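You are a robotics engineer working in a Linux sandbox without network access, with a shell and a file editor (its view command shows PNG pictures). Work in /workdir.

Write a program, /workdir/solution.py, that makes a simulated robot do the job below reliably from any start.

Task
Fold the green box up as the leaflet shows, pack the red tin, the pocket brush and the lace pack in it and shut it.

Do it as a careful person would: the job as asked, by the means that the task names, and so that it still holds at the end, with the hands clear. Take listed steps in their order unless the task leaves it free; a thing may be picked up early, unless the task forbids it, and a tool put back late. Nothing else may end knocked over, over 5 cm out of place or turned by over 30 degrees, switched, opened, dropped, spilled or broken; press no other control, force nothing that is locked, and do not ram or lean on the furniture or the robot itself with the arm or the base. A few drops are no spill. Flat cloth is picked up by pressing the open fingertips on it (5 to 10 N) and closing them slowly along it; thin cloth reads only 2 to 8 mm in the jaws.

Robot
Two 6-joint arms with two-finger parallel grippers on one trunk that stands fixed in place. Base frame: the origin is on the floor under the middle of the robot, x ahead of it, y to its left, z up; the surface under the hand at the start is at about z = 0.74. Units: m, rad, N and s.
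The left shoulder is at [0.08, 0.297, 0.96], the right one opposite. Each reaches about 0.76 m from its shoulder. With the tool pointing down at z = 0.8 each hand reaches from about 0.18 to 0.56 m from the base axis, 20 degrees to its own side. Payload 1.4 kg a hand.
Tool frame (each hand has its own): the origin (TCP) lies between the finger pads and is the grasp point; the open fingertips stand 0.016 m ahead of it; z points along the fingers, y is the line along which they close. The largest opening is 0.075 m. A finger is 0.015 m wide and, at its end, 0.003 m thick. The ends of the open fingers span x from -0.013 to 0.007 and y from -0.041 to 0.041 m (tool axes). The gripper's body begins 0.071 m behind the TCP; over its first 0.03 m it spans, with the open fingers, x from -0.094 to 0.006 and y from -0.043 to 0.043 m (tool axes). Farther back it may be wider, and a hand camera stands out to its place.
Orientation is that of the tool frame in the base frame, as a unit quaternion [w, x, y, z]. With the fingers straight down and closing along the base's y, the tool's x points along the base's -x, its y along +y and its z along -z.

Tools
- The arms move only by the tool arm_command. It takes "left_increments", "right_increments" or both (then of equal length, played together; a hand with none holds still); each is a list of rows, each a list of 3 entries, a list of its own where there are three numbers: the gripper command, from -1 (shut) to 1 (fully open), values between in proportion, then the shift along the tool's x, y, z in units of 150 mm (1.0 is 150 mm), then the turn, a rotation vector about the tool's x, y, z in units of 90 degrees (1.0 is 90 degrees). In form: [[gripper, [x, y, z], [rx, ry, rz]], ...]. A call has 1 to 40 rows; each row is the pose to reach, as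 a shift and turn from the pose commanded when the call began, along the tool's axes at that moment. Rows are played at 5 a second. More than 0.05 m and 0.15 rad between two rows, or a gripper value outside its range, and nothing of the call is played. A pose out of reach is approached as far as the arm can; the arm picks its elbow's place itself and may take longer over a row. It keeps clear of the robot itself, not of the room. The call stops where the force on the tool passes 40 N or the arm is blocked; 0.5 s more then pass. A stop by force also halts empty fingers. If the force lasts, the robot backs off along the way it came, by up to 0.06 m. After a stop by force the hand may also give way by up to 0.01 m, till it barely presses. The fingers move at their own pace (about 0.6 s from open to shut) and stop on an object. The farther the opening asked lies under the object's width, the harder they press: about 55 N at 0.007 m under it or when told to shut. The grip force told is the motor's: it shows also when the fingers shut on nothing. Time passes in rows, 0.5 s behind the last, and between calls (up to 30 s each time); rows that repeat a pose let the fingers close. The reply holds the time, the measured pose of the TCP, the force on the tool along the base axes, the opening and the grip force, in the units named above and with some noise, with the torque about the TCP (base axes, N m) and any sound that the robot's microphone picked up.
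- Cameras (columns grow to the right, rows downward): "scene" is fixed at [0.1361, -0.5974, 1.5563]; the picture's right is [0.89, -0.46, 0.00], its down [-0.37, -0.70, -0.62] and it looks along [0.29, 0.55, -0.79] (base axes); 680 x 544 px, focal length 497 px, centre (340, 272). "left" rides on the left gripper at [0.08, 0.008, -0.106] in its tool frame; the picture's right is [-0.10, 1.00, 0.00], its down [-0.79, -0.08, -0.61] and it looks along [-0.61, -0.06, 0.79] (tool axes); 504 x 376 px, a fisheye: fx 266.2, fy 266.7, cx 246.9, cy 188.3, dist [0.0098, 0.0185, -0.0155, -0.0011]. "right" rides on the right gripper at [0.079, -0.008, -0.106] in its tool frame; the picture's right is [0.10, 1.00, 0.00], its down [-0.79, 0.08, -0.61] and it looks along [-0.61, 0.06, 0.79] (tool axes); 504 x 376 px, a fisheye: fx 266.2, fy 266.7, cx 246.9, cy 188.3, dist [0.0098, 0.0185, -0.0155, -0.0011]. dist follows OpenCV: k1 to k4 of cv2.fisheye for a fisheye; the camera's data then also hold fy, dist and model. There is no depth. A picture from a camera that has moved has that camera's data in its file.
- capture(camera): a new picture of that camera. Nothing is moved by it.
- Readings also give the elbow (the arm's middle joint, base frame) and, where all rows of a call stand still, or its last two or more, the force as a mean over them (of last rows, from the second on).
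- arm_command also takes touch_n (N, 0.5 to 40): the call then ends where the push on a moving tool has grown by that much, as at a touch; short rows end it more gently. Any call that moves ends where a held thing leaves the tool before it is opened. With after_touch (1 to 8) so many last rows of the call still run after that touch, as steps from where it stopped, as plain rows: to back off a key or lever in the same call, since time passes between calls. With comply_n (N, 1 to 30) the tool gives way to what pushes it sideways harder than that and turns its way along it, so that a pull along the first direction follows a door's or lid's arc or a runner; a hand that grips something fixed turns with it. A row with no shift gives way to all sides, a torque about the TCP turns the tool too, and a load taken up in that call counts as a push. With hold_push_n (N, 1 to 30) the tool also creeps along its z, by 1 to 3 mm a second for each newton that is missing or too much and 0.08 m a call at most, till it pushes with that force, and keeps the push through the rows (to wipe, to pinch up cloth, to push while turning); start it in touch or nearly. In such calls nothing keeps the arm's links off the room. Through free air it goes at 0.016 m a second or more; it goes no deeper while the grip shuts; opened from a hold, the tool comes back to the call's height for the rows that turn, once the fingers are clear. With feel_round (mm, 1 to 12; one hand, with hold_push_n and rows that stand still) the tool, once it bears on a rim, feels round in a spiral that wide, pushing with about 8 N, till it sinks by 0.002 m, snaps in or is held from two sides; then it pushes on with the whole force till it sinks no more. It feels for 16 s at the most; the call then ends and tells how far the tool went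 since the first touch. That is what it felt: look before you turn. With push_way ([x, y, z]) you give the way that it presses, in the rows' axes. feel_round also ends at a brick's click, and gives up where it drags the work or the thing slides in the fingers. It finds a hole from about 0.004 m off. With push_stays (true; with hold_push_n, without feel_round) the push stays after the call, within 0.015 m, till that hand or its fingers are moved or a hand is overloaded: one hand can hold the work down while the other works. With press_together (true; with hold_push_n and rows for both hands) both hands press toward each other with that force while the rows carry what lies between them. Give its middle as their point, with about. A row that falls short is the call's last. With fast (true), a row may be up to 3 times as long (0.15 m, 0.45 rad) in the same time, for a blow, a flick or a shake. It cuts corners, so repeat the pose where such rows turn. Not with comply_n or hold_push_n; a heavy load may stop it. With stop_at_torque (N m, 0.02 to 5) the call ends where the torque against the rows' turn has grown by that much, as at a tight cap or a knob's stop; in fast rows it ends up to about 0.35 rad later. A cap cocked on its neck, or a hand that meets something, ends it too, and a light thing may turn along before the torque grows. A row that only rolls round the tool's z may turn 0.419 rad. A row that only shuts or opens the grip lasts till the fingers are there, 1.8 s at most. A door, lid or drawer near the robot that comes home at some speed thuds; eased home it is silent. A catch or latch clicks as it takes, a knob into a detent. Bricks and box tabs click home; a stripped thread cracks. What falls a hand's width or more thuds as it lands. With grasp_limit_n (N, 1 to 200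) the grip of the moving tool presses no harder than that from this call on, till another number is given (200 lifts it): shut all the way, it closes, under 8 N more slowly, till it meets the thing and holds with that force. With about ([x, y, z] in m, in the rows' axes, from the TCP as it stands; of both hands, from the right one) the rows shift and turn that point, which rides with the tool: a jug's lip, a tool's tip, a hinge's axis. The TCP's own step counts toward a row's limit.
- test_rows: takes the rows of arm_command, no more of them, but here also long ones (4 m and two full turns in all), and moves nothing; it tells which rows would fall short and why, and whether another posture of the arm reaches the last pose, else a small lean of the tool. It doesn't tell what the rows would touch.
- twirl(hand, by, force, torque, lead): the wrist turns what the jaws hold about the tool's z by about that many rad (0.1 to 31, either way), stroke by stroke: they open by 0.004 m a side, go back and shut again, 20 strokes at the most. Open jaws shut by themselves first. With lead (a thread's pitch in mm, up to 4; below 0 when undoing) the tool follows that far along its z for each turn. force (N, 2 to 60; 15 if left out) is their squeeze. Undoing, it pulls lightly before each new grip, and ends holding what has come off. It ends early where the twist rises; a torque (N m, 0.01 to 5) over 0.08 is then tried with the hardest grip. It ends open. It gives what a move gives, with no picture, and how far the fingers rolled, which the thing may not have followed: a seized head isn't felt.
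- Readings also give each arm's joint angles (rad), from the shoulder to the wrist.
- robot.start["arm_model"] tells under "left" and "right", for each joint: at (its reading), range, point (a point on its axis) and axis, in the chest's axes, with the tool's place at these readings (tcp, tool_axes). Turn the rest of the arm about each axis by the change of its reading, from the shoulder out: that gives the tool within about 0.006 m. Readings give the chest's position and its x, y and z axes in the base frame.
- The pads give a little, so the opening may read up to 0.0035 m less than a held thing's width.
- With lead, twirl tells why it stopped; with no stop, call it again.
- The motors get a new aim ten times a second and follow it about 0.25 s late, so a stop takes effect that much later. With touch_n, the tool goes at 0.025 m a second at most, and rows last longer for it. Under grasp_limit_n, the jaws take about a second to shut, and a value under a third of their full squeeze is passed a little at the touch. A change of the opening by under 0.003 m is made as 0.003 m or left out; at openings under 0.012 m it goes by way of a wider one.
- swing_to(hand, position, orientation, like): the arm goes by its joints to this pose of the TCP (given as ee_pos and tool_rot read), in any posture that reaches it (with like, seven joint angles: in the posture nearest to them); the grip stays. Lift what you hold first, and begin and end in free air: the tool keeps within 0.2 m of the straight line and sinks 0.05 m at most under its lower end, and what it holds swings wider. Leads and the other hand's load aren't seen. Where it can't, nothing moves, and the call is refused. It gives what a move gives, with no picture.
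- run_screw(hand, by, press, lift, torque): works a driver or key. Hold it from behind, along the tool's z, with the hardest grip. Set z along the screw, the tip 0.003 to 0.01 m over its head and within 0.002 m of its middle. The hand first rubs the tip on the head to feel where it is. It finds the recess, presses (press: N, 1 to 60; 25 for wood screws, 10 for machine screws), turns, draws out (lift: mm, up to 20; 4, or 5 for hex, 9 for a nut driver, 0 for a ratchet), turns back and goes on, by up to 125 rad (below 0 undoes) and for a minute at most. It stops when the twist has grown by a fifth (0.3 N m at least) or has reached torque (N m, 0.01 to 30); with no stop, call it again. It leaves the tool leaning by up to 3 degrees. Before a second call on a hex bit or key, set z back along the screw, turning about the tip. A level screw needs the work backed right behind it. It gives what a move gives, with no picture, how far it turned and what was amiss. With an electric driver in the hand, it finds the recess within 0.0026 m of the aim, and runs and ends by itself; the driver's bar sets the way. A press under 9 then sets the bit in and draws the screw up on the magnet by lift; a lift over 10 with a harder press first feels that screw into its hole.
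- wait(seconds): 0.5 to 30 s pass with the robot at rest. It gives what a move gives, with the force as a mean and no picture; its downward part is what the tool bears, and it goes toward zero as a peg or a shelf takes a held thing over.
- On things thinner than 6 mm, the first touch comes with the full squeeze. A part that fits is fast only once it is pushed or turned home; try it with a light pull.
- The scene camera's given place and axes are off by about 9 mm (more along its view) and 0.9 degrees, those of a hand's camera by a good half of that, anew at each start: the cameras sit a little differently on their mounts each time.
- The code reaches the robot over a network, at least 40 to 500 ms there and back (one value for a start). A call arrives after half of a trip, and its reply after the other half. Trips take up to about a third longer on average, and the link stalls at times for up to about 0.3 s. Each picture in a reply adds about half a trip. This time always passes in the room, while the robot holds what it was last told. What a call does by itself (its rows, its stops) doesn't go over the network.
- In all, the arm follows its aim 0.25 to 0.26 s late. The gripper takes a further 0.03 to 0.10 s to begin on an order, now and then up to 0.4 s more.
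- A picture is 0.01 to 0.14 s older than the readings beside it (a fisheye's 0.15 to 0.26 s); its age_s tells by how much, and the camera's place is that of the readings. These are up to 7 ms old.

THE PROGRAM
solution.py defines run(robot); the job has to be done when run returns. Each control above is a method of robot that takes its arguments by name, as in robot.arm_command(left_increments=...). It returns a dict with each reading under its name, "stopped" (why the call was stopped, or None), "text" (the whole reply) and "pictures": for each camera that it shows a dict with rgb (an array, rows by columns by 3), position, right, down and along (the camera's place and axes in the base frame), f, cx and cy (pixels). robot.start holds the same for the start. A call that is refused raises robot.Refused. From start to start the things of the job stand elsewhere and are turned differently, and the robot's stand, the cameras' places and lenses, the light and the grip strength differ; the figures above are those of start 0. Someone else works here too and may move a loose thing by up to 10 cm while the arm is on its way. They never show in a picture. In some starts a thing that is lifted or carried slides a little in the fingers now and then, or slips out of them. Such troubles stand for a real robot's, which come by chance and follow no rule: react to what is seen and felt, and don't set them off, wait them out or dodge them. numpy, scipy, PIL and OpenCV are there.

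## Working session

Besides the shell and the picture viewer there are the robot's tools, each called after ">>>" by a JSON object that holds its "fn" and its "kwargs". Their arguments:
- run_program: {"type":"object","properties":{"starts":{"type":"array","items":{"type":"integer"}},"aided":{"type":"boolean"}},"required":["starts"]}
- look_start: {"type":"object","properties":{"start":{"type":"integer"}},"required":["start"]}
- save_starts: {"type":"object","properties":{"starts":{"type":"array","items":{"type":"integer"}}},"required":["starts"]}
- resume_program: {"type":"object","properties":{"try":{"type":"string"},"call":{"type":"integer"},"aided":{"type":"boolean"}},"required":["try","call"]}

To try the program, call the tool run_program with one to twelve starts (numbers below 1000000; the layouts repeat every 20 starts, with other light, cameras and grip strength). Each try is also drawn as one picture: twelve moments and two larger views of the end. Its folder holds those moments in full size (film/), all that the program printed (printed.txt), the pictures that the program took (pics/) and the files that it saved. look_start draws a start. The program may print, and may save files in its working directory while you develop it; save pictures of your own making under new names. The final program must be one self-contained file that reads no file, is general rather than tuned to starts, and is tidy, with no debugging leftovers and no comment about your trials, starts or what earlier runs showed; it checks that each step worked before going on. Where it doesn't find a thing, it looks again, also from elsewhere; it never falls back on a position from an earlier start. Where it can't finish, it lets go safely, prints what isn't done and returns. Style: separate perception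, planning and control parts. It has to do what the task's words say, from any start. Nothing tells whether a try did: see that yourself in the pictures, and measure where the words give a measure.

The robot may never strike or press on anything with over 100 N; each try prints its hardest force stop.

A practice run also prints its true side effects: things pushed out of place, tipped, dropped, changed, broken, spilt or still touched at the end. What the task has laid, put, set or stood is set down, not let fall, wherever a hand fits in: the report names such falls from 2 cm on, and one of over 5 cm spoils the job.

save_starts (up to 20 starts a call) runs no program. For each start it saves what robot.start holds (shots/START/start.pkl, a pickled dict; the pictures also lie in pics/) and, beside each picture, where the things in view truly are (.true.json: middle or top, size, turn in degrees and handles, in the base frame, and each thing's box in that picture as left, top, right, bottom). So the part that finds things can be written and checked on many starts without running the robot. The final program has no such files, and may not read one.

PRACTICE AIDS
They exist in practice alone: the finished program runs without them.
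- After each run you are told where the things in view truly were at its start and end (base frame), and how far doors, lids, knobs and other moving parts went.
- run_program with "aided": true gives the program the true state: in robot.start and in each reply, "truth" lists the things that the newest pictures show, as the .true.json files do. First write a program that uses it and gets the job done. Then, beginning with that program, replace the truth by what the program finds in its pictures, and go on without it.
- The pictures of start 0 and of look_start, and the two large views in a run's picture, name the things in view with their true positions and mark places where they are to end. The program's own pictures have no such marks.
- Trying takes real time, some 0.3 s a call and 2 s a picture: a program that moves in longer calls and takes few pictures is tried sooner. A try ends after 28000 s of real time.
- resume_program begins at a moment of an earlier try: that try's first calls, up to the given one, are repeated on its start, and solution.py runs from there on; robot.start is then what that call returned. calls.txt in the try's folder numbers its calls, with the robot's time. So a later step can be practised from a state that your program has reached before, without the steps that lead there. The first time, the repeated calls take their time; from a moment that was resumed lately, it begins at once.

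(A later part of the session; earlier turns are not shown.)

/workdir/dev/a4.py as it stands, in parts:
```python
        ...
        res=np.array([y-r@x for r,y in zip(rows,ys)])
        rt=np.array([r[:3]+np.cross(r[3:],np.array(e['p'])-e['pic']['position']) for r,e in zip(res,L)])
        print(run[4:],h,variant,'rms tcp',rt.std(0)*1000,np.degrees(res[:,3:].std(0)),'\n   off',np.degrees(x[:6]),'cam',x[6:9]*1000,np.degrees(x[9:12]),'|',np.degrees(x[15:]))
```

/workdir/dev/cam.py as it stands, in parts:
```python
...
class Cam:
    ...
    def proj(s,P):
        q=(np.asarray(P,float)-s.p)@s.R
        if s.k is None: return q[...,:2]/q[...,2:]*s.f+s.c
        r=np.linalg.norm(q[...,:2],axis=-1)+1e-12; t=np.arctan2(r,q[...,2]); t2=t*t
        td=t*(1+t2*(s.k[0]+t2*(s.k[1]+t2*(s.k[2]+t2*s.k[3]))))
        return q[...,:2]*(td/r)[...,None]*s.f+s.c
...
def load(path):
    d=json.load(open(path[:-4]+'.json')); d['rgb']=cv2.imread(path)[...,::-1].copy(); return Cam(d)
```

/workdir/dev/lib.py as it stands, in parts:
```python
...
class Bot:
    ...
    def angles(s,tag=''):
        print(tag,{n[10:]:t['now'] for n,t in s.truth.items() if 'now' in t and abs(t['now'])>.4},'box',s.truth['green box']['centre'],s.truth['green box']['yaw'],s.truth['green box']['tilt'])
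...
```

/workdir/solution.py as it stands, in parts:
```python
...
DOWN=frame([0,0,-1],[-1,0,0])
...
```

View /workdir/v/m.png

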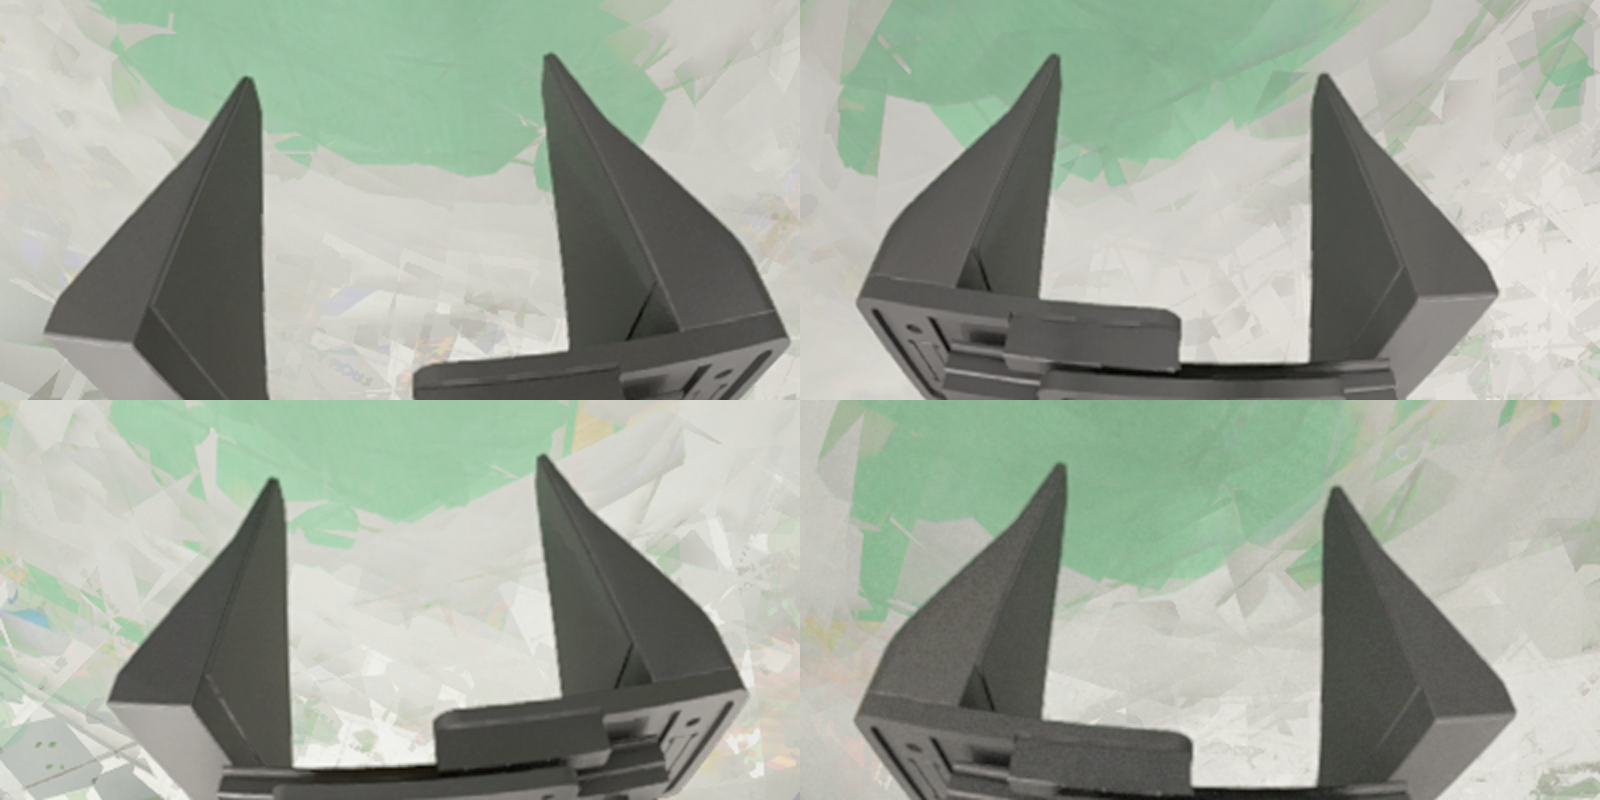

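```bash
cd /workdir; mkdir -p src; cat > src/a_geometry.py <<'E'
import copy
import math

import cv2
import numpy as np
from scipy.optimize import least_squares

MM = 0.001
UP = np.array([0.0, 0.0, 1.0])
HANDS = ("left", "right")


class Failure(Exception):
    """A step could not be completed."""


# =============================================================================
# Geometry
# =============================================================================

def unit(v):
    v = np.asarray(v, float)
    return v / np.linalg.norm(v)


def cross(a, b):
    return np.array([a[1] * b[2] - a[2] * b[1], a[2] * b[0] - a[0] * b[2], a[0] * b[1] - a[1] * b[0]])


def rotation(vector):
    return cv2.Rodrigues(np.asarray(vector, float))[0]


def rotation_vector(matrix):
    skew = 0.5 * np.array([matrix[2, 1] - matrix[1, 2], matrix[0, 2] - matrix[2, 0], matrix[1, 0] - matrix[0, 1]])
    sine, cosine = np.linalg.norm(skew), 0.5 * (np.trace(matrix) - 1)
    if sine < 1e-4:
        return skew if cosine > 0 else cv2.Rodrigues(np.ascontiguousarray(matrix))[0].ravel()
    return skew * (math.atan2(sine, cosine) / sine)


def turn(axis, degrees):
    return rotation(unit(axis) * math.radians(degrees))


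def wrap(degrees):
    return (degrees + 180.0) % 360.0 - 180.0


class Pose:
    """A rigid transform."""

    def __init__(self, p=(0, 0, 0), R=None):
        self.p = np.array(p, float)
        self.R = np.eye(3) if R is None else np.array(R, float)

    @staticmethod
    def planar(x, y, z, yaw):
        return Pose((x, y, z), turn(UP, yaw))

    @staticmethod
    def from_quaternion(p, q):
        q = unit(q)
        size = np.linalg.norm(q[1:])
        return Pose(p, rotation(q[1:] * (2 * math.atan2(size, q[0]) / max(size, 1e-12))))

    @staticmethod
    def hinge(point, vector):
        R = rotation(vector)
        return Pose(point - R @ point, R)

    def quaternion(self):
        v = rotation_vector(self.R)
        angle = np.linalg.norm(v)
        return [math.cos(angle / 2)] + (v * (math.sin(angle / 2) / max(angle, 1e-12))).tolist()

    def yaw(self):
        return math.degrees(math.atan2(self.R[1, 0], self.R[0, 0]))

    def __matmul__(self, other):
        return Pose(self.p + self.R @ other.p, self.R @ other.R)

    def __call__(self, points):
        return np.asarray(points, float) @ self.R.T + self.p

    def inverse(self):
        return Pose(-self.R.T @ self.p, self.R.T)

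    def shifted(self, shift):
        return Pose(self.p + shift, self.R)

    def nudged(self, twist):
        return Pose(self.p + twist[:3], rotation(twist[3:]) @ self.R)

    def minus(self, other):
        return np.r_[self.p - other.p, rotation_vector(self.R @ other.R.T)]

    def towards(self, other, share):
        return self.nudged(other.minus(self) * share)


def axes_zx(z, x):
    z = unit(z)
    x = unit(np.asarray(x, float) - z * (z @ x))
    return np.column_stack([x, cross(z, x), z])


def axes_zy(z, y):
    z = unit(z)
    y = unit(np.asarray(y, float) - z * (z @ y))
    return np.column_stack([cross(y, z), y, z])


E
cat > src/b_arm.py <<'E'
# =============================================================================
# Arm model
# =============================================================================

ARM_BASE = {"left": np.array([0.06, 0.3, 0.96]), "right": np.array([0.06, -0.3, 0.96])}
UPPER_ARM, FOREARM, WRIST_LINK = 0.264, 0.2522, 0.074
WRIST_IN_TOOL = np.array([-0.044, 0.0, -0.1663])
MAX_GAP = 0.075
TIP_AHEAD = 0.016


class Posture:
    """The elbow-up posture in which an arm holds its tool at a pose."""

    def __init__(self, hand, pose):
        base, x, z = ARM_BASE[hand], pose.R[:, 0], pose.R[:, 2]
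        wrist = pose(WRIST_IN_TOOL)
        heading = math.atan2(wrist[1] - base[1], wrist[0] - base[0])
        out = np.array([math.cos(heading), math.sin(heading), 0.0])
        side = np.array([-out[1], out[0], 0.0])
        swing = math.asin(max(-1.0, min(1.0, z @ side)))
        pitch = math.atan2(z @ out, z[2]) % (2 * math.pi)
        link = math.sin(pitch) * out + math.cos(pitch) * UP
        back = math.cos(pitch) * out - math.sin(pitch) * UP
        roll = math.atan2(cross(back, x) @ z, back @ x)
        shoulder, knuckle = base + 0.02 * out, wrist - WRIST_LINK * link
        r, height = (knuckle - shoulder) @ out, knuckle[2] - shoulder[2]
        span = math.hypot(r, height)
        bend = math.acos(max(-1.0, min(1.0, (span ** 2 - UPPER_ARM ** 2 - FOREARM ** 2) / (2 * UPPER_ARM * FOREARM))))
        lift = math.atan2(r, height) - math.atan2(FOREARM * math.sin(bend), UPPER_ARM + FOREARM * math.cos(bend))
        elbow = shoulder + UPPER_ARM * (math.sin(lift) * out + math.cos(lift) * UP)
        nod = pitch - lift - bend - 0.24
        self.joints = np.array([heading, lift, bend + 0.24, nod, swing, roll])
        self.points = [base, shoulder, elbow, knuckle, wrist, wrist]
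        self.axes = [UP, side, side, side, back, z]
        self.margin = min((UPPER_ARM + FOREARM - 0.004 - span) * 10, 2.814 - bend, 1.536 - abs(nod),
                          1.536 - abs(swing), 2.059 - abs(roll), 2.059 - lift, lift + 1.536)
        self.masses = [(1.5, (shoulder + elbow) / 2), (1.0, (elbow + knuckle) / 2), (0.45, knuckle), (0.4, wrist),
                       (0.7, wrist + 0.07 * z)]

    def gravity_torques(self):
        return np.array([sum(9.81 * m * cross(UP, c - point) @ axis for m, c in self.masses[first:])
                         for first, point, axis in zip((0, 0, 1, 3, 4, 4), self.points, self.axes)])


class Calibration:
    """Maps what an arm's motors report to where its tool and camera truly are."""

    MEAN = np.r_[np.zeros(6), np.radians([0.03, 0.04, 0.75, 0.2]), np.zeros(6)]
    SPREAD = np.r_[np.radians([1.2, 1.2, 1.2, 2.2, 2.0, 2.0]), np.radians([0.03, 0.05, 0.3, 0.3]),
                   [0.006] * 3, [0.008] * 3]

    def __init__(self, hand, values=None):
        self.hand = hand
        self.values = self.MEAN.copy() if values is None else values

    def true(self, read, posture=None):
        posture = posture or Posture(self.hand, read)
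        errors = self.values[:6] + np.r_[0, self.values[6:10], 0] * posture.gravity_torques()
        pose = read
        for point, axis, error in list(zip(posture.points, posture.axes, errors))[::-1]:
            pose = Pose.hinge(point, axis * error) @ pose
        return pose

    def read(self, true):
        read = true
        for _ in range(3):
            read = read.nudged(true.minus(self.true(read)))
        return read

    def mount(self, nominal):
        return nominal.nudged(self.values[10:])


E
cat > dev/a6.py <<'E'
import pickle
for f in('lib','cam','model'): exec(open(f'/workdir/dev/{f}.py').read())
for f in('a_geometry','b_arm'): exec(open(f'/workdir/src/{f}.py').read())
np.set_printoptions(precision=2,suppress=True,linewidth=200)
def finger_tips(rgbs,cam_tool):
    bright=np.max([cv2.GaussianBlur(im[...,1].astype(np.float32),(0,0),0.6) for im in rgbs],0) if len(rgbs)<6 else np.percentile([im[...,1] for im in rgbs],85,axis=0).astype(np.float32)
    out=[]
    for s in(-1,1):
        u,v=np.round(cam_tool.proj([0.004,s*0.039,0.015])).astype(int)
        win=cv2.resize(bright[v-35:v+45,u-45:u+45],None,fx=4,fy=4,interpolation=cv2.INTER_CUBIC)
        thr=np.percentile(win,5)*.55+np.median(win[:80])*.45
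        n,lab,st,_=cv2.connectedComponentsWithStats((win<thr).astype(np.uint8))
        m=lab==1+st[1:,4].argmax(); rows=np.flatnonzero(m.sum(1)>=8); top=rows[0]
        out.append([(np.flatnonzero(m[top+8]).mean()+.5)/4-.5+u-45,(top)/4-.5+v-35])
    return np.array(out)
D=[]
for run in ('004_start14','004_start13'):
  log,am=pickle.load(open(f'/workdir/runs/{run}/fit.pkl','rb'))
  for h in HANDS:
    L=[e for e in log if e['h']==h]
    for e in L:
        c=Cam(e['pic']); e['read']=Pose.from_quaternion(e['p'],e['rot']); e['nom']=e['read'].inverse()@Pose(c.p,c.R); e['post']=Posture(h,e['read'])
        e['W']=np.linalg.cholesky(np.linalg.inv(np.linalg.inv(e['fit'][2]['H'])+np.diag([.0005]*3+[.002]*3)**2)).T
    print(h,np.std([e['nom'].minus(L[0]['nom']) for e in L],0)*1000)
    c=Cam(L[0]['pic']); c.p=np.mean([e['nom'].p for e in L],0); c.R=L[0]['nom'].nudged(np.mean([e['nom'].minus(L[0]['nom']) for e in L],0)).R
    D.append((run,h,L,c,finger_tips([e['pic']['rgb'] for e in L],c)))
def res(x):
    out=[]
    for i,(run,h,L,c,tips) in enumerate(D):
        cal=Calibration(h,x[16*i:16*i+16]); out.append((cal.values-cal.MEAN)/cal.SPREAD); b=x[64+4*(i//2):68+4*(i//2)]; out.append(b/[.0004,.0004,.0003,.005])
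        dB=Pose(b[:3])@Pose.hinge(L[0]['c'],UP*b[3])
        for e in L: out.append(e['W']@(cal.true(e['read'],e['post'])@cal.mount(e['nom'])).minus(dB@Pose(*e['fit'][:2])))
        cc=copy.copy(c); m=cal.mount(Pose(c.p,c.R)); cc.p,cc.R=m.p,m.R
        out.append((cc.proj(x[72:75]*[[1,-1,1],[1,1,1]])-tips).ravel()/.5)
    return np.concatenate(out)
r=least_squares(res,np.r_[np.tile(Calibration.MEAN,4),np.zeros(8),.004,.039,.015],x_scale=.001)
x=r.x; print('tip',x[72:]*1000,np.sqrt(np.diag(np.linalg.inv(r.jac.T@r.jac)))[72:]*1000,'cost',2*r.cost,len(r.fun),x[64:72]*1000)
for i,(run,h,L,c,tips) in enumerate(D):
    v=x[16*i:16*i+16]; cc=copy.copy(c); m=Calibration(h,v).mount(Pose(c.p,c.R)); cc.p,cc.R=m.p,m.R
    print(np.degrees(v[:10]),v[10:13]*1000,np.degrees(v[13:]),(cc.proj(x[72:75]*[[1,-1,1],[1,1,1]])-tips).ravel())
E
python3 dev/a6.py
```

```text
left [0.16 0.21 0.15 1.65 1.51 0.68]
right [0.22 0.27 0.14 2.04 1.6  1.03]
left [0.18 0.18 0.18 0.96 1.05 0.69]
right [0.15 0.13 0.21 0.9  0.99 0.6 ]
tip [10.07 37.    9.73] [1.77 0.9  2.83] cost 606.6967911583831 480 [-0.79  1.11 -0.01  6.66 -1.    0.18  0.02 -6.7 ]
[ 1.64  1.08 -1.1   3.55 -0.04 -1.    0.    0.05  0.79 -0.02] [-2.55 -0.62  9.59] [ 0.14 -0.14  0.04] [-0.12  0.3   0.49 -0.21]
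[-0.07 -1.44  0.58 -0.9  -0.71  0.64  0.07  0.06  0.61  0.24] [ 5.31 -0.1  -5.13] [-0.87 -0.17  0.14] [ 0.19 -0.37 -0.26 -0.18]
[ 0.6   0.22 -0.58  1.21  0.28  1.02  0.03  0.05  0.8   0.31] [ 7.24 -3.93 -5.42] [-0.55 -0.18  0.01] [ 0.14 -0.25 -0.26 -0.21]
[ 0.46 -0.36 -0.14  0.58  2.06  2.77  0.02  0.02  0.7   0.08] [ 3.67 -1.69 -0.8 ] [-0.15  0.7  -0.16] [-0.14  0.53 -0.03  0.34]
```

```bash
cd /workdir; cat > src/c_box.py <<'E'
# =============================================================================
# Box model: panels on hinges, in mm on the flat blank. The roll-over front wall
# lies towards -y, the lid towards +y; side +1 is at +x and side -1 at -x.
# =============================================================================

TABLE_Z = 0.74
CARD = 3 * MM
HALF_WIDTH, HALF_DEPTH, WALL_HEIGHT = 91.5, 81.5, 58.0


def mirrored(outline, x=1, y=1):
    return [(a * x, b * y) for a, b in outline][::x * y]


def symmetric(half):
    return half + mirrored(half, x=-1)


class Panel:
    def __init__(self, name, parent, pivot, axis, outline):
        self.name, self.parent = name, parent
        self.pivot, self.axis = np.array([*pivot, 0.0]) * MM, np.array([*axis, 0.0])
        self.outline = np.array(outline, float) * MM
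        edges = np.roll(self.outline, -1, 0) - self.outline
        self.normals = np.column_stack([edges[:, 1], -edges[:, 0]]) / np.linalg.norm(edges, axis=1)[:, None]
        self.offsets = np.sum(self.normals * self.outline, 1)

    def beyond(self, xy):
        """How far points lie outside the outline (negative inside)."""
        return (xy @ self.normals.T - self.offsets).max(-1)


def make_panels():
    side = [(91.5, -78.2), (149.4, -78.2), (149.4, 78.2), (91.5, 78.2)]
    ear = [(95, 78.2), (147.5, 78.2), (147.5, 117.5), (137.3, 137.7), (95, 137.7)]
    wing = [(87.1, 144.9), (99.7, 148.9), (112.5, 159.6), (125.3, 177.6), (136.6, 199.9), (136.6, 266), (87.1, 285.3)]
    panels = [Panel("base", None, (0, 0), (1, 0), symmetric([(91.5, -81.5), (91.5, 81.5)])),
              Panel("front", "base", (0, -81.5), (-1, 0), symmetric([(91, -139.5), (91, -81.5)])),
              Panel("rim", "front", (0, -139.5), (-1, 0), symmetric([(88.3, -146.3), (88.3, -139.5)])),
              Panel("inner", "rim", (0, -146.3), (-1, 0), symmetric([(85.8, -202.4), (88.3, -146.3)])),
              Panel("back", "base", (0, 81.5), (1, 0), symmetric([(91, 81.5), (91, 139.5)])),
              Panel("lid", "back", (0, 139.5), (1, 0), symmetric([(87.1, 139.5), (87.1, 292.7)])),
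              Panel("flap", "lid", (0, 292.7), (1, 0), symmetric([(82, 292.7), (70.3, 342.4)]))]
    for s in (1, -1):
        panels += [Panel(("side", s), "base", (91.5 * s, 0), (0, -s), mirrored(side, s)),
                   Panel(("front ear", s), ("side", s), (0, -78.2), (-1, 0), mirrored(ear, s, -1)),
                   Panel(("back ear", s), ("side", s), (0, 78.2), (1, 0), mirrored(ear, s)),
                   Panel(("wing", s), "lid", (87.1 * s, 0), (0, -s), mirrored(wing, s))]
    return {panel.name: panel for panel in panels}


PANELS = make_panels()
HINGES = [name for name in PANELS if name != "base"]


def hinges_above(name):
    return [] if name == "base" else [name] + hinges_above(PANELS[name].parent)


def edge_samples(panel, step=0.006):
    """Points along a panel's outline and the outward direction at each."""
    points, outward = [], []
    for a, b, normal in zip(panel.outline, np.roll(panel.outline, -1, 0), panel.normals):
        count = max(1, round(np.linalg.norm(b - a) / step))
        points += [[*(a + (b - a) * (k + 0.5) / count), 0.0] for k in range(count)]
        outward += [[*normal, 0.0]] * count
    points = np.array(points)
    on_tab = (points[:, 1] < -202 * MM) & (abs(abs(points[:, 0]) - 50.5 * MM) < 15.5 * MM)
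    points[on_tab, 1] -= 2.6 * MM
    return points, np.array(outward)


EDGES = {name: edge_samples(panel) for name, panel in PANELS.items()}


class Box:
    """Where the box stands (origin on the table under its middle) and its fold angles in degrees."""

    def __init__(self, pose, angles=None):
        self.pose = pose
        self.angles = {name: 0.0 for name in HINGES} | (angles or {})

    def folded(self, angles):
        return Box(self.pose, self.angles | angles)

    def frames(self):
        frames = {"base": self.pose @ Pose((0, 0, CARD / 2))}
        for name in HINGES:
            panel = PANELS[name]
            frames[name] = frames[panel.parent] @ Pose.hinge(panel.pivot, panel.axis * math.radians(self.angles[name]))
        return frames

    def at(self, x, y, z):
        return self.pose(np.array([x, y, z]) * MM)

    def on(self, name, x, y, z=0.0):
        return self.frames()[name](np.array([x, y, z]) * MM)

    def way(self, x, y, z):
        return self.pose.R @ unit([x, y, z])

    def depths(self, origin, rays, frames=None):
        """Distance along each ray to the nearest panel, and that panel's index (-1 for none)."""
        nearest, index = np.full(len(rays), np.inf), np.full(len(rays), -1)
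        for k, (name, frame) in enumerate((frames or self.frames()).items()):
            o, d = (origin - frame.p) @ frame.R, rays @ frame.R
            t = -o[2] / np.where(abs(d[:, 2]) < 1e-9, 1e-9, d[:, 2])
            hit = (t > 0) & (t < nearest) & (PANELS[name].beyond(o[:2] + d[:, :2] * t[:, None]) < 0.3 * MM)
            nearest[hit], index[hit] = t[hit], k
        return nearest, index


E
cat > src/d_vision.py <<'E'
# =============================================================================
# Perception
# =============================================================================

FINGERTIP_MARKS = np.array([[6.4, -39, 16], [6.4, 39, 16]]) * MM


class View:
    """One picture with its lens and the best known pose of its camera."""

    def __init__(self, picture, name):
        self.name, self.rgb = name, np.asarray(picture["rgb"])
        u, _, vt = np.linalg.svd(np.column_stack([picture["right"], picture["down"], picture["along"]]))
        self.given = self.pose = Pose(picture["position"], u @ vt)
        self.focal = np.array([picture["f"], picture.get("fy", picture["f"])], float)
        self.centre = np.array([picture["cx"], picture["cy"]], float)
        self.lens = np.array(picture["dist"], float) if picture.get("model") == "fisheye" else None
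        self.doubt = (0.02, 0.08)
        self.read = None
        r, g, b = self.rgb.astype(np.float32).transpose(2, 0, 1)
        self.green = cv2.GaussianBlur(np.minimum(g - r, 2 * (g - b)) / (g + r + 14), (0, 0), 0.7)
        self.bright = cv2.GaussianBlur(g, (0, 0), 0.6)
        self.blocked = np.zeros(g.shape, np.float32)

    def stretch(self, angle):
        a2 = angle * angle
        return 1 + a2 * (self.lens[0] + a2 * (self.lens[1] + a2 * (self.lens[2] + a2 * self.lens[3])))

    def project(self, points, pose=None):
        pose = pose or self.pose
        q = (np.asarray(points, float) - pose.p) @ pose.R
        if self.lens is None:
            return q[..., :2] / np.maximum(q[..., 2:], 1e-3) * self.focal + self.centre
        r = np.linalg.norm(q[..., :2], axis=-1) + 1e-12
        angle = np.minimum(np.arctan2(r, q[..., 2]), 1.5)
        return q[..., :2] * (angle * self.stretch(angle) / r)[..., None] * self.focal + self.centre

    def rays(self, pixels):
        m = (np.asarray(pixels, float) - self.centre) / self.focal
        r = np.linalg.norm(m, axis=-1) + 1e-12
        angle = np.arctan(r) if self.lens is None else np.minimum(r, 1.5)
        for _ in range(0 if self.lens is None else 5):
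            angle = np.minimum(r / self.stretch(angle), 1.5)
        return np.concatenate([m * (np.sin(angle) / r)[..., None], np.cos(angle)[..., None]], -1) @ self.pose.R.T

    def shows(self, pixels, border=4):
        height, width = self.green.shape
        inside = np.all((pixels > border) & (pixels < np.array([width, height]) - 1 - border), -1)
        if self.lens is not None:
            inside &= np.linalg.norm((pixels - self.centre) / self.focal, axis=-1) < 1.06
        return inside & (sample(self.blocked, pixels) < 0.5)


def sample(image, pixels):
    flat = np.asarray(pixels, np.float32).reshape(-1, 2)
    if not len(flat):
        return np.zeros(pixels.shape[:-1] + image.shape[2:], image.dtype)
    grid = np.resize(flat, (-(-len(flat) // 1024), 1024, 2))
    values = cv2.remap(image, grid[..., 0], grid[..., 1], cv2.INTER_LINEAR, borderMode=cv2.BORDER_REPLICATE)
    return values.reshape((-1,) + image.shape[2:])[:len(flat)].reshape(pixels.shape[:-1] + image.shape[2:])


def find_fingertips(views):
    """Pixels of the two open fingertips, from pictures of one hand over changing backgrounds."""
    bright = np.percentile([view.bright for view in views], 85, axis=0).astype(np.float32)
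    tips = []
    for u, v in np.round(views[0].project(views[0].read(FINGERTIP_MARKS), views[0].given)).astype(int):
        window = cv2.resize(bright[v - 35:v + 45, u - 45:u + 45], None, fx=4, fy=4, interpolation=cv2.INTER_CUBIC)
        dark = window < 0.55 * np.percentile(window, 5) + 0.45 * np.median(window[:80])
        _, labels, stats, _ = cv2.connectedComponentsWithStats(dark.astype(np.uint8))
        finger = labels == 1 + stats[1:, cv2.CC_STAT_AREA].argmax()
        top = np.flatnonzero(finger.sum(1) >= 8)[0]
        tips.append([(np.flatnonzero(finger[top + 8]).mean() + 0.5) / 4 - 45.5 + u, top / 4 - 35.5 + v])
    return np.array(tips)


class Outline:
    """The points of the box's outline in one view, matched to edges found in the picture."""

    def __init__(self, view, box, reach):
        frames = box.frames()
        panel, local, points, outward, along = [], [], [], [], []
        for k, (name, frame) in enumerate(frames.items()):
            xyz, out = EDGES[name]
            eye = frame.inverse()(view.pose.p)
            cut_edge_seen = np.sum((eye - xyz) * out, 1) > 0
            xyz = xyz + np.outer(np.where(cut_edge_seen, -0.5 * MM, 1.5 * MM) * np.sign(eye[2]), UP)
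            panel.append(np.full(len(xyz), k))
            local.append(xyz)
            points.append(frame(xyz))
            outward.append((out + np.outer(np.where(cut_edge_seen, -0.1, 0.1) * np.sign(eye[2]), UP)) @ frame.R.T)
            along.append(np.cross(UP, out) @ frame.R.T)
        panel, local, points, outward, along = map(np.concatenate, (panel, local, points, outward, along))
        pixels = view.project(points)
        tangent = view.project(points + along * MM) - pixels
        normal = tangent[:, ::-1] * [1, -1] / (np.linalg.norm(tangent, axis=1)[:, None] + 1e-9)
        normal *= np.where(np.sum(normal * (view.project(points + outward * MM) - pixels), 1) < 0, -1, 1)[:, None]
        keep = np.flatnonzero(view.shows(pixels))
        for distance in (1.5, 4.0, 7.0):
            keep = keep[box.depths(view.pose.p, view.rays(pixels[keep] + normal[keep] * distance), frames)[1] < 0]
        found, shift = self.search(view, pixels[keep], normal[keep], reach)
        self.view, self.expected = view, panel[keep]
        keep = keep[found]
        self.panel, self.local, self.normal = panel[keep], local[keep], normal[keep]
        self.target = pixels[keep] + self.normal * shift[found, None]

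    @staticmethod
    def search(view, pixels, normal, reach):
        """The step from green to anything else that lies nearest along each normal."""
        steps = np.arange(-reach - 3, reach + 3.1, 0.5)
        lines = pixels[:, None] + normal[:, None] * steps[:, None]
        green, rows = sample(view.green, lines), np.arange(len(pixels))
        drop = np.where((green[:, :-6] > 0.12) & (green[:, 6:] < 0.1), green[:, :-6] - green[:, 6:], 0)
        drop *= np.exp(-0.5 * (steps[3:-3] / reach) ** 2)
        best = drop.argmax(1)
        window = best[:, None] + np.arange(6)
        weight = np.maximum(green[:, :-1] - green[:, 1:], 0)[rows[:, None], window] ** 2 + 1e-12
        shift = np.sum(weight * (steps[window] + 0.25), 1) / weight.sum(1) + 0.5
        edge = pixels + normal * shift[:, None]
        lit = sample(view.bright, edge + normal * 3.5) > 0.55 * sample(view.bright, edge - normal * 2)
        return (drop[rows, best] > 0.08) & lit & view.shows(edge + normal * 2), shift

    def linearise(self, box, free):
        """Pixel errors and their slopes by the box's pose, the free hinges and the camera's pose."""
        frames, view = box.frames(), self.view
        R = np.array([frame.R for frame in frames.values()])[self.panel]
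        points = np.einsum("nij,nj->ni", R, self.local) + np.array([frame.p for frame in frames.values()])[self.panel]
        pixels = view.project(points)
        slope = np.column_stack([np.sum((view.project(points + step) - pixels) * self.normal, 1) / 1e-5
                                 for step in np.eye(3) * 1e-5])
        by_box = [slope, np.cross(points - box.pose.p, slope)]
        for name in free:
            moved = np.array([name in hinges_above(other) for other in frames])[self.panel]
            frame, panel = frames[name], PANELS[name]
            by_box.append((np.cross(points - frame(panel.pivot), slope) @ frame.R @ panel.axis * moved)[:, None])
        by_camera = -np.hstack([slope, np.cross(points - view.pose.p, slope)])
        return np.sum((pixels - self.target) * self.normal, 1), np.hstack(by_box), by_camera


class Fit:
    """Adjusts a box (and, a little, the cameras) until its outline lies on the edges in the views."""

    def __init__(self, views, box, slide, hinges=None, reaches=(16, 10, 6, 4, 3), tip=1e-4):
        hinges = hinges or {}
        self.views, self.free = [copy.copy(view) for view in views], list(hinges)
        spread = np.r_[slide, slide, tip / 10, tip, tip, slide * 8, np.radians(list(hinges.values())),
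                       np.repeat([view.doubt for view in views], 3)]
        own = 6 + len(hinges)
        x = np.zeros(len(spread))

        def apply():
            self.box = Box(box.pose.nudged(x[:6]), box.angles | {
                name: box.angles[name] + math.degrees(change) for name, change in zip(hinges, x[6:own])})
            for k, view in enumerate(self.views):
                view.pose = views[k].pose.nudged(x[own + 6 * k:own + 6 * k + 6])

        apply()
        for reach in reaches:
            self.outlines = [Outline(view, self.box, reach) for view in self.views]
            noise = max(reach / 5, 0.5)
            for _ in range(3):
                self.information, gradient, self.errors = np.diag(spread ** -2.0), x / spread ** 2, []
                for k, outline in enumerate(self.outlines):
                    error, by_box, by_camera = outline.linearise(self.box, self.free)
                    slopes = np.zeros((len(error), len(x)))
                    slopes[:, :own], slopes[:, own + 6 * k:own + 6 * k + 6] = by_box, by_camera
                    weighted = slopes.T / (2 * noise * (1 + (error / noise) ** 2)) ** 2
                    self.information += weighted @ slopes
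                    gradient += weighted @ error
                    self.errors.append(error)
                x = x - np.linalg.solve(self.information, gradient)
                apply()
        self.covariance = np.linalg.inv(self.information)
        self.doubt = dict(zip(hinges, np.degrees(np.sqrt(np.diag(self.covariance)[6:own]))))
        self.matched = sum(int(np.sum(abs(error) < 1.2)) for error in self.errors)
        self.expected = sum(len(outline.expected) for outline in self.outlines)


def calibrate(views, blank):
    """Both arms' errors and the blank's pose, from hand pictures of the flat blank."""
    sights, marks = [], []
    for view in views:
        fit = Fit([view], blank, 1e-5, reaches=(40, 30, 24, 16, 10, 6, 4, 3))
        if fit.matched >= 50 and fit.matched > 0.45 * fit.expected:
            noise = fit.covariance[6:, 6:] + np.diag([0.5 * MM] * 3 + [0.002] * 3) ** 2
            sights.append((view, Posture(view.name, view.read), blank.pose.inverse() @ fit.views[0].pose,
                           np.linalg.cholesky(np.linalg.inv(noise)).T))
    for hand in HANDS:
        own = [view for view in views if view.name == hand]
        if sum(sight[0].name == hand for sight in sights) < 3:
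            raise Failure("the %s hand's camera does not see the blank well enough" % hand)
        marks.append((own[0], find_fingertips(own)))

    def unpack(x):
        return ({hand: Calibration(hand, Calibration.MEAN + x[16 * k:16 * k + 16] * Calibration.SPREAD)
                 for k, hand in enumerate(HANDS)},
                blank.pose.nudged(np.r_[x[32:34] * 0.03, x[34] * MM, 0, 0, x[35] * 0.1]))

    def residuals(x):
        arms, pose = unpack(x)
        out = [x]
        for view, posture, seen, weight in sights:
            arm = arms[view.name]
            camera = arm.true(view.read, posture) @ arm.mount(view.read.inverse() @ view.given)
            out.append(weight @ camera.minus(pose @ seen))
        for view, tips in marks:
            mount = arms[view.name].mount(view.read.inverse() @ view.given)
            out.append((view.project(FINGERTIP_MARKS, mount) - tips).ravel() / 0.5)
        return np.concatenate(out)

    solution = least_squares(residuals, np.zeros(36), max_nfev=6)
    solution = least_squares(residuals, solution.x, loss="soft_l1", f_scale=2.0, max_nfev=6)
    arms, pose = unpack(solution.x)
    return arms, Box(pose), float(np.sqrt(np.mean(solution.fun ** 2)))


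E
cat > dev/a7.py <<'E'
import pickle,time
for f in('a_geometry','b_arm','c_box','d_vision'): exec(open(f'/workdir/src/{f}.py').read())
np.set_printoptions(precision=2,suppress=True,linewidth=200)
for run in ('004_start14','004_start13'):
  log,am=pickle.load(open(f'/workdir/runs/{run}/fit.pkl','rb')); V=[]
  for e in log:
    v=View(e['pic'],e['h']); v.read=Pose.from_quaternion(e['p'],e['rot']); V.append(v)
  blank=Box(Pose(log[0]['c']+[.01,-.01,0],log[0]['B']))
  t=time.time(); A,b,c=calibrate(V,blank); print(time.time()-t,c,(b.pose.p-log[0]['c'])*1000,b.pose.yaw())
  for sub in (V[0::2],V[1::2],V[0::3],V[1::3],V[::4],V[1::4]):
    t=time.time(); A2,b2,c=calibrate(sub,blank)
    d=np.array([(b2.pose.inverse()@A2[v.name].true(v.read)).minus(b.pose.inverse()@A[v.name].true(v.read)) for v in V])
    print(len(sub),round(time.time()-t,1),round(c,2),np.sqrt((d[:,:3]**2).mean(0))*1000,np.abs(d[:,:3]).max(0)*1000)
E
python3 dev/a7.py
```

```text
3.397092819213867 0.928512334022648 [-2.09  7.48  0.49] 176.18360543158687
16 1.7 0.8 [0.2  0.41 0.3 ] [0.45 0.77 0.65]
16 1.7 0.87 [0.3  0.34 0.35] [0.58 0.72 0.62]
11 1.3 0.78 [0.47 0.43 0.42] [1.   1.23 0.84]
11 1.3 0.75 [0.44 0.33 0.43] [0.88 0.73 1.07]
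8 1.0 0.57 [0.62 0.29 0.58] [1.84 0.53 0.98]
8 0.9 0.74 [0.45 0.47 0.63] [0.88 0.93 1.2 ]
3.5925443172454834 0.9212355049359353 [-3.98  0.77  0.49] -177.347319490757
16 1.9 0.76 [0.28 0.36 0.24] [0.72 0.68 0.54]
16 1.9 0.85 [0.27 0.47 0.19] [0.55 0.92 0.56]
11 1.2 0.75 [0.34 0.7  0.33] [0.82 1.23 0.93]
11 1.3 0.71 [0.47 0.65 0.21] [0.79 1.04 0.47]
8 1.0 0.65 [0.56 0.5  0.43] [1.41 1.01 1.04]
8 0.9 0.75 [0.78 0.42 0.48] [1.33 0.81 0.89]
```

```bash
cd /workdir; cat >> src/d_vision.py <<'E'
def search_blank(views):
    """A coarse pose of the flat blank: its shape matched against the green seen on the table."""
    cell, size = 0.006, 256
    xs, ys = (np.arange(size) - 60) * cell, (np.arange(size) - 140) * cell
    ground = np.stack([*np.meshgrid(xs, ys, indexing="ij"), np.full((size, size), TABLE_Z + CARD)], -1)
    evidence = np.zeros((size, size))
    for view in views:
        pixels = view.project(ground)
        green, bright = sample(view.green, pixels), sample(view.bright, pixels)
        seen = view.shows(pixels) & ((ground - view.pose.p) @ view.pose.R[:, 2] > 0.05)
        evidence += seen * np.where(green > 0.12, 1.0, np.where(bright > 70, -0.6, -0.05))
    spectrum = np.fft.rfft2(evidence)
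    offsets = np.stack(np.meshgrid(*[np.fft.fftfreq(size, 1 / (size * cell))] * 2, indexing="ij"), -1)
    best = (-np.inf,)
    for yaw in range(0, 360, 4):
        local = offsets @ turn(UP, yaw)[:2, :2]
        near = np.linalg.norm(local, axis=-1) < 0.37
        shape = np.zeros((size, size))
        shape[near] = np.min([panel.beyond(local[near]) for panel in PANELS.values()], 0) < 2 * MM
        score = np.fft.irfft2(spectrum * np.conj(np.fft.rfft2(shape)), (size, size)) / shape.sum()
        i, j = np.unravel_index(score.argmax(), score.shape)
        best = max(best, (score[i, j], xs[i], ys[j], yaw))
    return Box(Pose.planar(best[1], best[2], TABLE_Z, best[3])), best[0]


E
cat > src/e_control.py <<'E'
# =============================================================================
# Control
# =============================================================================

class Arms:
    """Both arms, moved by true tool poses in the base frame."""

    def __init__(self, robot):
        self.robot, self.reply = robot, robot.start
        self.calibration = {hand: Calibration(hand) for hand in HANDS}
        self.commanded = {hand: self.read(hand) for hand in HANDS}
        self.opening = {hand: self.gap(hand) for hand in HANDS}

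    def read(self, hand):
        return Pose.from_quaternion(self.reply[hand + "_ee_pos"], self.reply[hand + "_tool_rot"])

    def pose(self, hand):
        return self.calibration[hand].true(self.read(hand))

    def aim(self, hand):
        return self.calibration[hand].true(self.commanded[hand])

    def gap(self, hand):
        return self.reply[hand + "_finger_gap"]

    def force(self, hand):
        return np.array(self.reply.get(hand + "_mean force", self.reply[hand + "_contact_force"]))

    def rows(self, hand, path):
        """Rows for arm_command; the path holds (pose as the motors read it, opening) pairs."""
        start = self.commanded[hand]
        return [[min(1.0, max(-1.0, 2 * opening / MAX_GAP - 1)), (start.R.T @ (pose.p - start.p) / 0.15).tolist(),
                 (rotation_vector(start.R.T @ pose.R) / (math.pi / 2)).tolist()] for pose, opening in path]

    def interpolate(self, hand, waypoints, step):
        path = [(self.commanded[hand], self.opening[hand])]
        previous = self.aim(hand)
        for waypoint in waypoints:
            pose, opening = waypoint if isinstance(waypoint, tuple) else (waypoint, path[-1][1])
            change, begin = pose.minus(previous), path[-1][1]
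            count = max(1, math.ceil(np.linalg.norm(change[:3]) / step - 1e-6),
                        math.ceil(np.linalg.norm(change[3:]) / min(0.135, step * 10)))
            path += [(self.calibration[hand].read(previous.towards(pose, k / count)),
                      begin + (opening - begin) * k / count) for k in range(1, count + 1)]
            previous = pose
        return path[1:]

    def move(self, waypoints, step=0.04, **options):
        """Moves hands through waypoints, each a pose or a (pose, opening) pair. Returns why it stopped, if it did."""
        paths = {hand: self.interpolate(hand, points, step) for hand, points in waypoints.items()}
        count = max(map(len, paths.values()))
        paths = {hand: path + path[-1:] * (count - len(path)) for hand, path in paths.items()}
        for first in range(0, count, 40):
            part = {hand: path[first:first + 40] for hand, path in paths.items()}
            self.reply = self.robot.arm_command(
                **{hand + "_increments": self.rows(hand, path) for hand, path in part.items()}, **options)
            for hand, path in part.items():
                self.commanded[hand], self.opening[hand] = path[-1]
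                if self.reply["stopped"]:
                    self.commanded[hand] = self.read(hand)
            if self.reply["stopped"]:
                return self.reply["stopped"]
        return None

    def look(self, name):
        view = View(self.robot.capture(camera=name)["pictures"][name], name)
        if name in HANDS:
            view.read, arm = self.read(name), self.calibration[name]
            view.pose = arm.true(view.read) @ arm.mount(view.read.inverse() @ view.given)
        return view


E
cat > dev/harness.py <<'E'
import pickle, os, re, sys, time
np.set_printoptions(precision=1,suppress=True,linewidth=200)
class Spy:
    """dev wrapper: prints unusual reply lines, collects truth"""
    def __init__(s,robot):
        s._r=robot; s.start=robot.start; s.Refused=robot.Refused; s.truth={}; s.n=0; s._note(robot.start)
    def _note(s,rep):
        for t in rep.get('truth') or []: s.truth[t['name']]=t
        s.fresh=[t['name'] for t in rep.get('truth') or []]
    def __getattr__(s,name):
        def f(**k):
            rep=getattr(s._r,name)(**k); s._note(rep); s.n+=1
            if name!='capture':
                for l in rep['text'].split('\n'):
                    if not re.match(r'(left_|right_|chest|time_s|(left|right) joints allow)',l): print('  !',s.n,name,l[:230])
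            return rep
        return f
def tru(robot,tag=''):
    b=robot.truth.get('green box')
    if b: print(tag,'TRUE',{''.join(w[0] for w in n[10:].split())+n[-1]:round(t['now']) for n,t in robot.truth.items() if 'now' in t and abs(t['now'])>.6 and n in robot.fresh},b['centre'],b['yaw'],b['tilt'])
def show(A,h,box,tag='',off=(0,0,16)):
    P=A.pose(h); C=A.aim(h); I=box.pose.inverse(); o=np.array(off)*MM
    print(f"{tag} t={A.reply['time_s']:.0f} {h[0]} tip={I(P(o))*1000} lag={I.R@(P(o)-C(o))*1000} rot={np.degrees(I.R@P.minus(C)[3:])} F={I.R@A.force(h)} gap={A.gap(h)*1000:.1f}")
def save(A,robot,**k):
    """checkpoint; resume with call number printed"""
    A.reply=robot.wait(seconds=0.5)
    d=dict(cal={h:c.values for h,c in A.calibration.items()},cmd={h:(p.p,p.R) for h,p in A.commanded.items()},opening=A.opening,extra=enc(k),n=robot.n,truth=robot.truth)
    os.makedirs('/workdir/ck',exist_ok=True); pickle.dump(d,open(ckname(A.reply),'wb')); print('CHECKPOINT call',robot.n,os.getcwd()[14:])
def ckname(r): return '/workdir/ck/%.1f_%s.pkl'%(r['time_s'],'_'.join('%.3f'%v for v in r['left_ee_pos']+r['right_ee_pos']))
def enc(o):
    if isinstance(o,Pose): return ('Pose',o.p,o.R)
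    if isinstance(o,Box): return ('Box',enc(o.pose),o.angles)
    if isinstance(o,dict): return {k:enc(v) for k,v in o.items()}
    if isinstance(o,list): return [enc(v) for v in o]
    return o
def dec(o):
    if isinstance(o,tuple) and isinstance(o[0],str) and o[0]=='Pose': return Pose(o[1],o[2])
    if isinstance(o,tuple) and isinstance(o[0],str) and o[0]=='Box': return Box(dec(o[1]),o[2])
    if isinstance(o,dict): return {k:dec(v) for k,v in o.items()}
    if isinstance(o,list): return [dec(v) for v in o]
    return o
def restore(A,robot):
    if robot.start['time_s']<1: return None
    f=ckname(robot.start)
    if not os.path.exists(f):
        import glob; key=lambda n:np.array([float(v) for v in n[12:-4].split('_')]); f=min(glob.glob('/workdir/ck/*'),key=lambda n:np.abs((key(n)-key(f))*[.001,1,1,1,1,1,1]).sum()); print('nearest ck',f)
    d=pickle.load(open(f,'rb')); robot.n=d['n']; robot.truth=d['truth']
    A.calibration={h:Calibration(h,v) for h,v in d['cal'].items()}; A.commanded={h:Pose(*v) for h,v in d['cmd'].items()}; A.opening=d['opening']
    return dec(d['extra'])
def overlay(view,box,name=None):
    im=np.ascontiguousarray(view.rgb[...,::-1]).copy(); im=cv2.resize(im,None,fx=1.5,fy=1.5)
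    for n,f in box.frames().items():
        P=f(EDGES[n][0]); uv=view.project(P); d=np.linalg.norm(P-view.pose.p,axis=1); vis=box.depths(view.pose.p,(P-view.pose.p)/d[:,None])[0]>d-.005
        for u,v in zip(uv,vis):
            if v and abs(u).max()<2000: cv2.circle(im,(int((u[0]*1.5+.25)*16),int((u[1]*1.5+.25)*16)),16,(0,0,255),-1,shift=4)
    if name: cv2.imwrite(name,im)
    return im
def tool(R,point,local): return Pose(np.asarray(point)-R@(np.array(local)*MM),R)
def quick_cal(A,robot):
    start=robot.start; sc=View(start['pictures']['scene'],'scene')
    blank,score=search_blank([sc]+[View(start['pictures'][h],h) for h in HANDS]); print('search',blank.pose.p,blank.pose.yaw(),score)
    views=[]; DOWN=axes_zx(-UP,[-1,0,0]); rng=np.random.default_rng(2)
    park={'left':Pose([0.25,0.40,0.98],DOWN),'right':Pose([0.22,-0.50,0.98],DOWN)}
    for h in('left','right'):
        o='left' if h=='right' else 'right'; A.move({o:[park[o]]})
        for roll,lean in((0,-15),(75,15),(80,-20),(10,20),(-75,10),(-80,-15)):
            best=None
            for k in range(300):
                p=blank.at(*rng.uniform([-120,-220,100],[120,150,190])); d=p-ARM_BASE[h]
                R=turn(UP,math.degrees(math.atan2(d[1],d[0])))@turn([1,0,0],lean)@turn([0,1,0],-rng.uniform(0,30))@DOWN@turn(UP,roll); P=Pose(p,R)
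                if Posture(h,P).margin<.25 or p[0]>blank.pose.p[0]+.05 or p[0]<.27: continue
                look=R@[-.3,0,.95]; cost=np.linalg.norm(p+look*(p[2]-.74)/-look[2]-blank.at(0,0,0))
                if best is None or cost<best[0]: best=(cost,P)
            if best is None: continue
            A.move({h:[best[1]]*2}); views.append(A.look(h))
    A.calibration,blank,c=calibrate(views,blank); print('cal',c,blank.pose.p*1000,blank.pose.yaw())
    A.move({'right':[park['right']]}); sc=A.look('scene'); f=Fit([sc],blank,1e-5,reaches=(24,16,10,6,4,3)); print('scene',f.matched,f.expected)
    return dict(box=blank,scene=f.views[0].pose)
E
cat > dev/x1.py <<'E'
def run(robot):
    robot=Spy(robot); A=Arms(robot); S=restore(A,robot)
    if S is None: S=quick_cal(A,robot); save(A,robot,**S)
    box=S['box']; h='right'
    R=max([axes_zy(-UP,box.way(s,0,0)) for s in(1,-1)],key=lambda R:Posture(h,tool(R,box.at(0,0,0),(0,0,16))).margin)
    P=lambda z:tool(R,box.at(0,0,z),(0,0,16))
    A.move({h:[(P(100),0.0),P(20)]}); show(A,h,box)
    for z in (12,8,5,2,-1,-4,-7,-11,-15,-7,0,8):
        A.move({h:[P(z)]*3},step=.005); show(A,h,box,str(z))
    A.move({h:[P(100)]})
E
cat > dev/mk.sh <<'E'
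#!/bin/sh
cd /workdir; cat src/*.py dev/harness.py dev/$1.py > solution.py; python3 -m py_compile solution.py
E
chmod +x dev/mk.sh; dev/mk.sh x1
```

```text
(no output)
```

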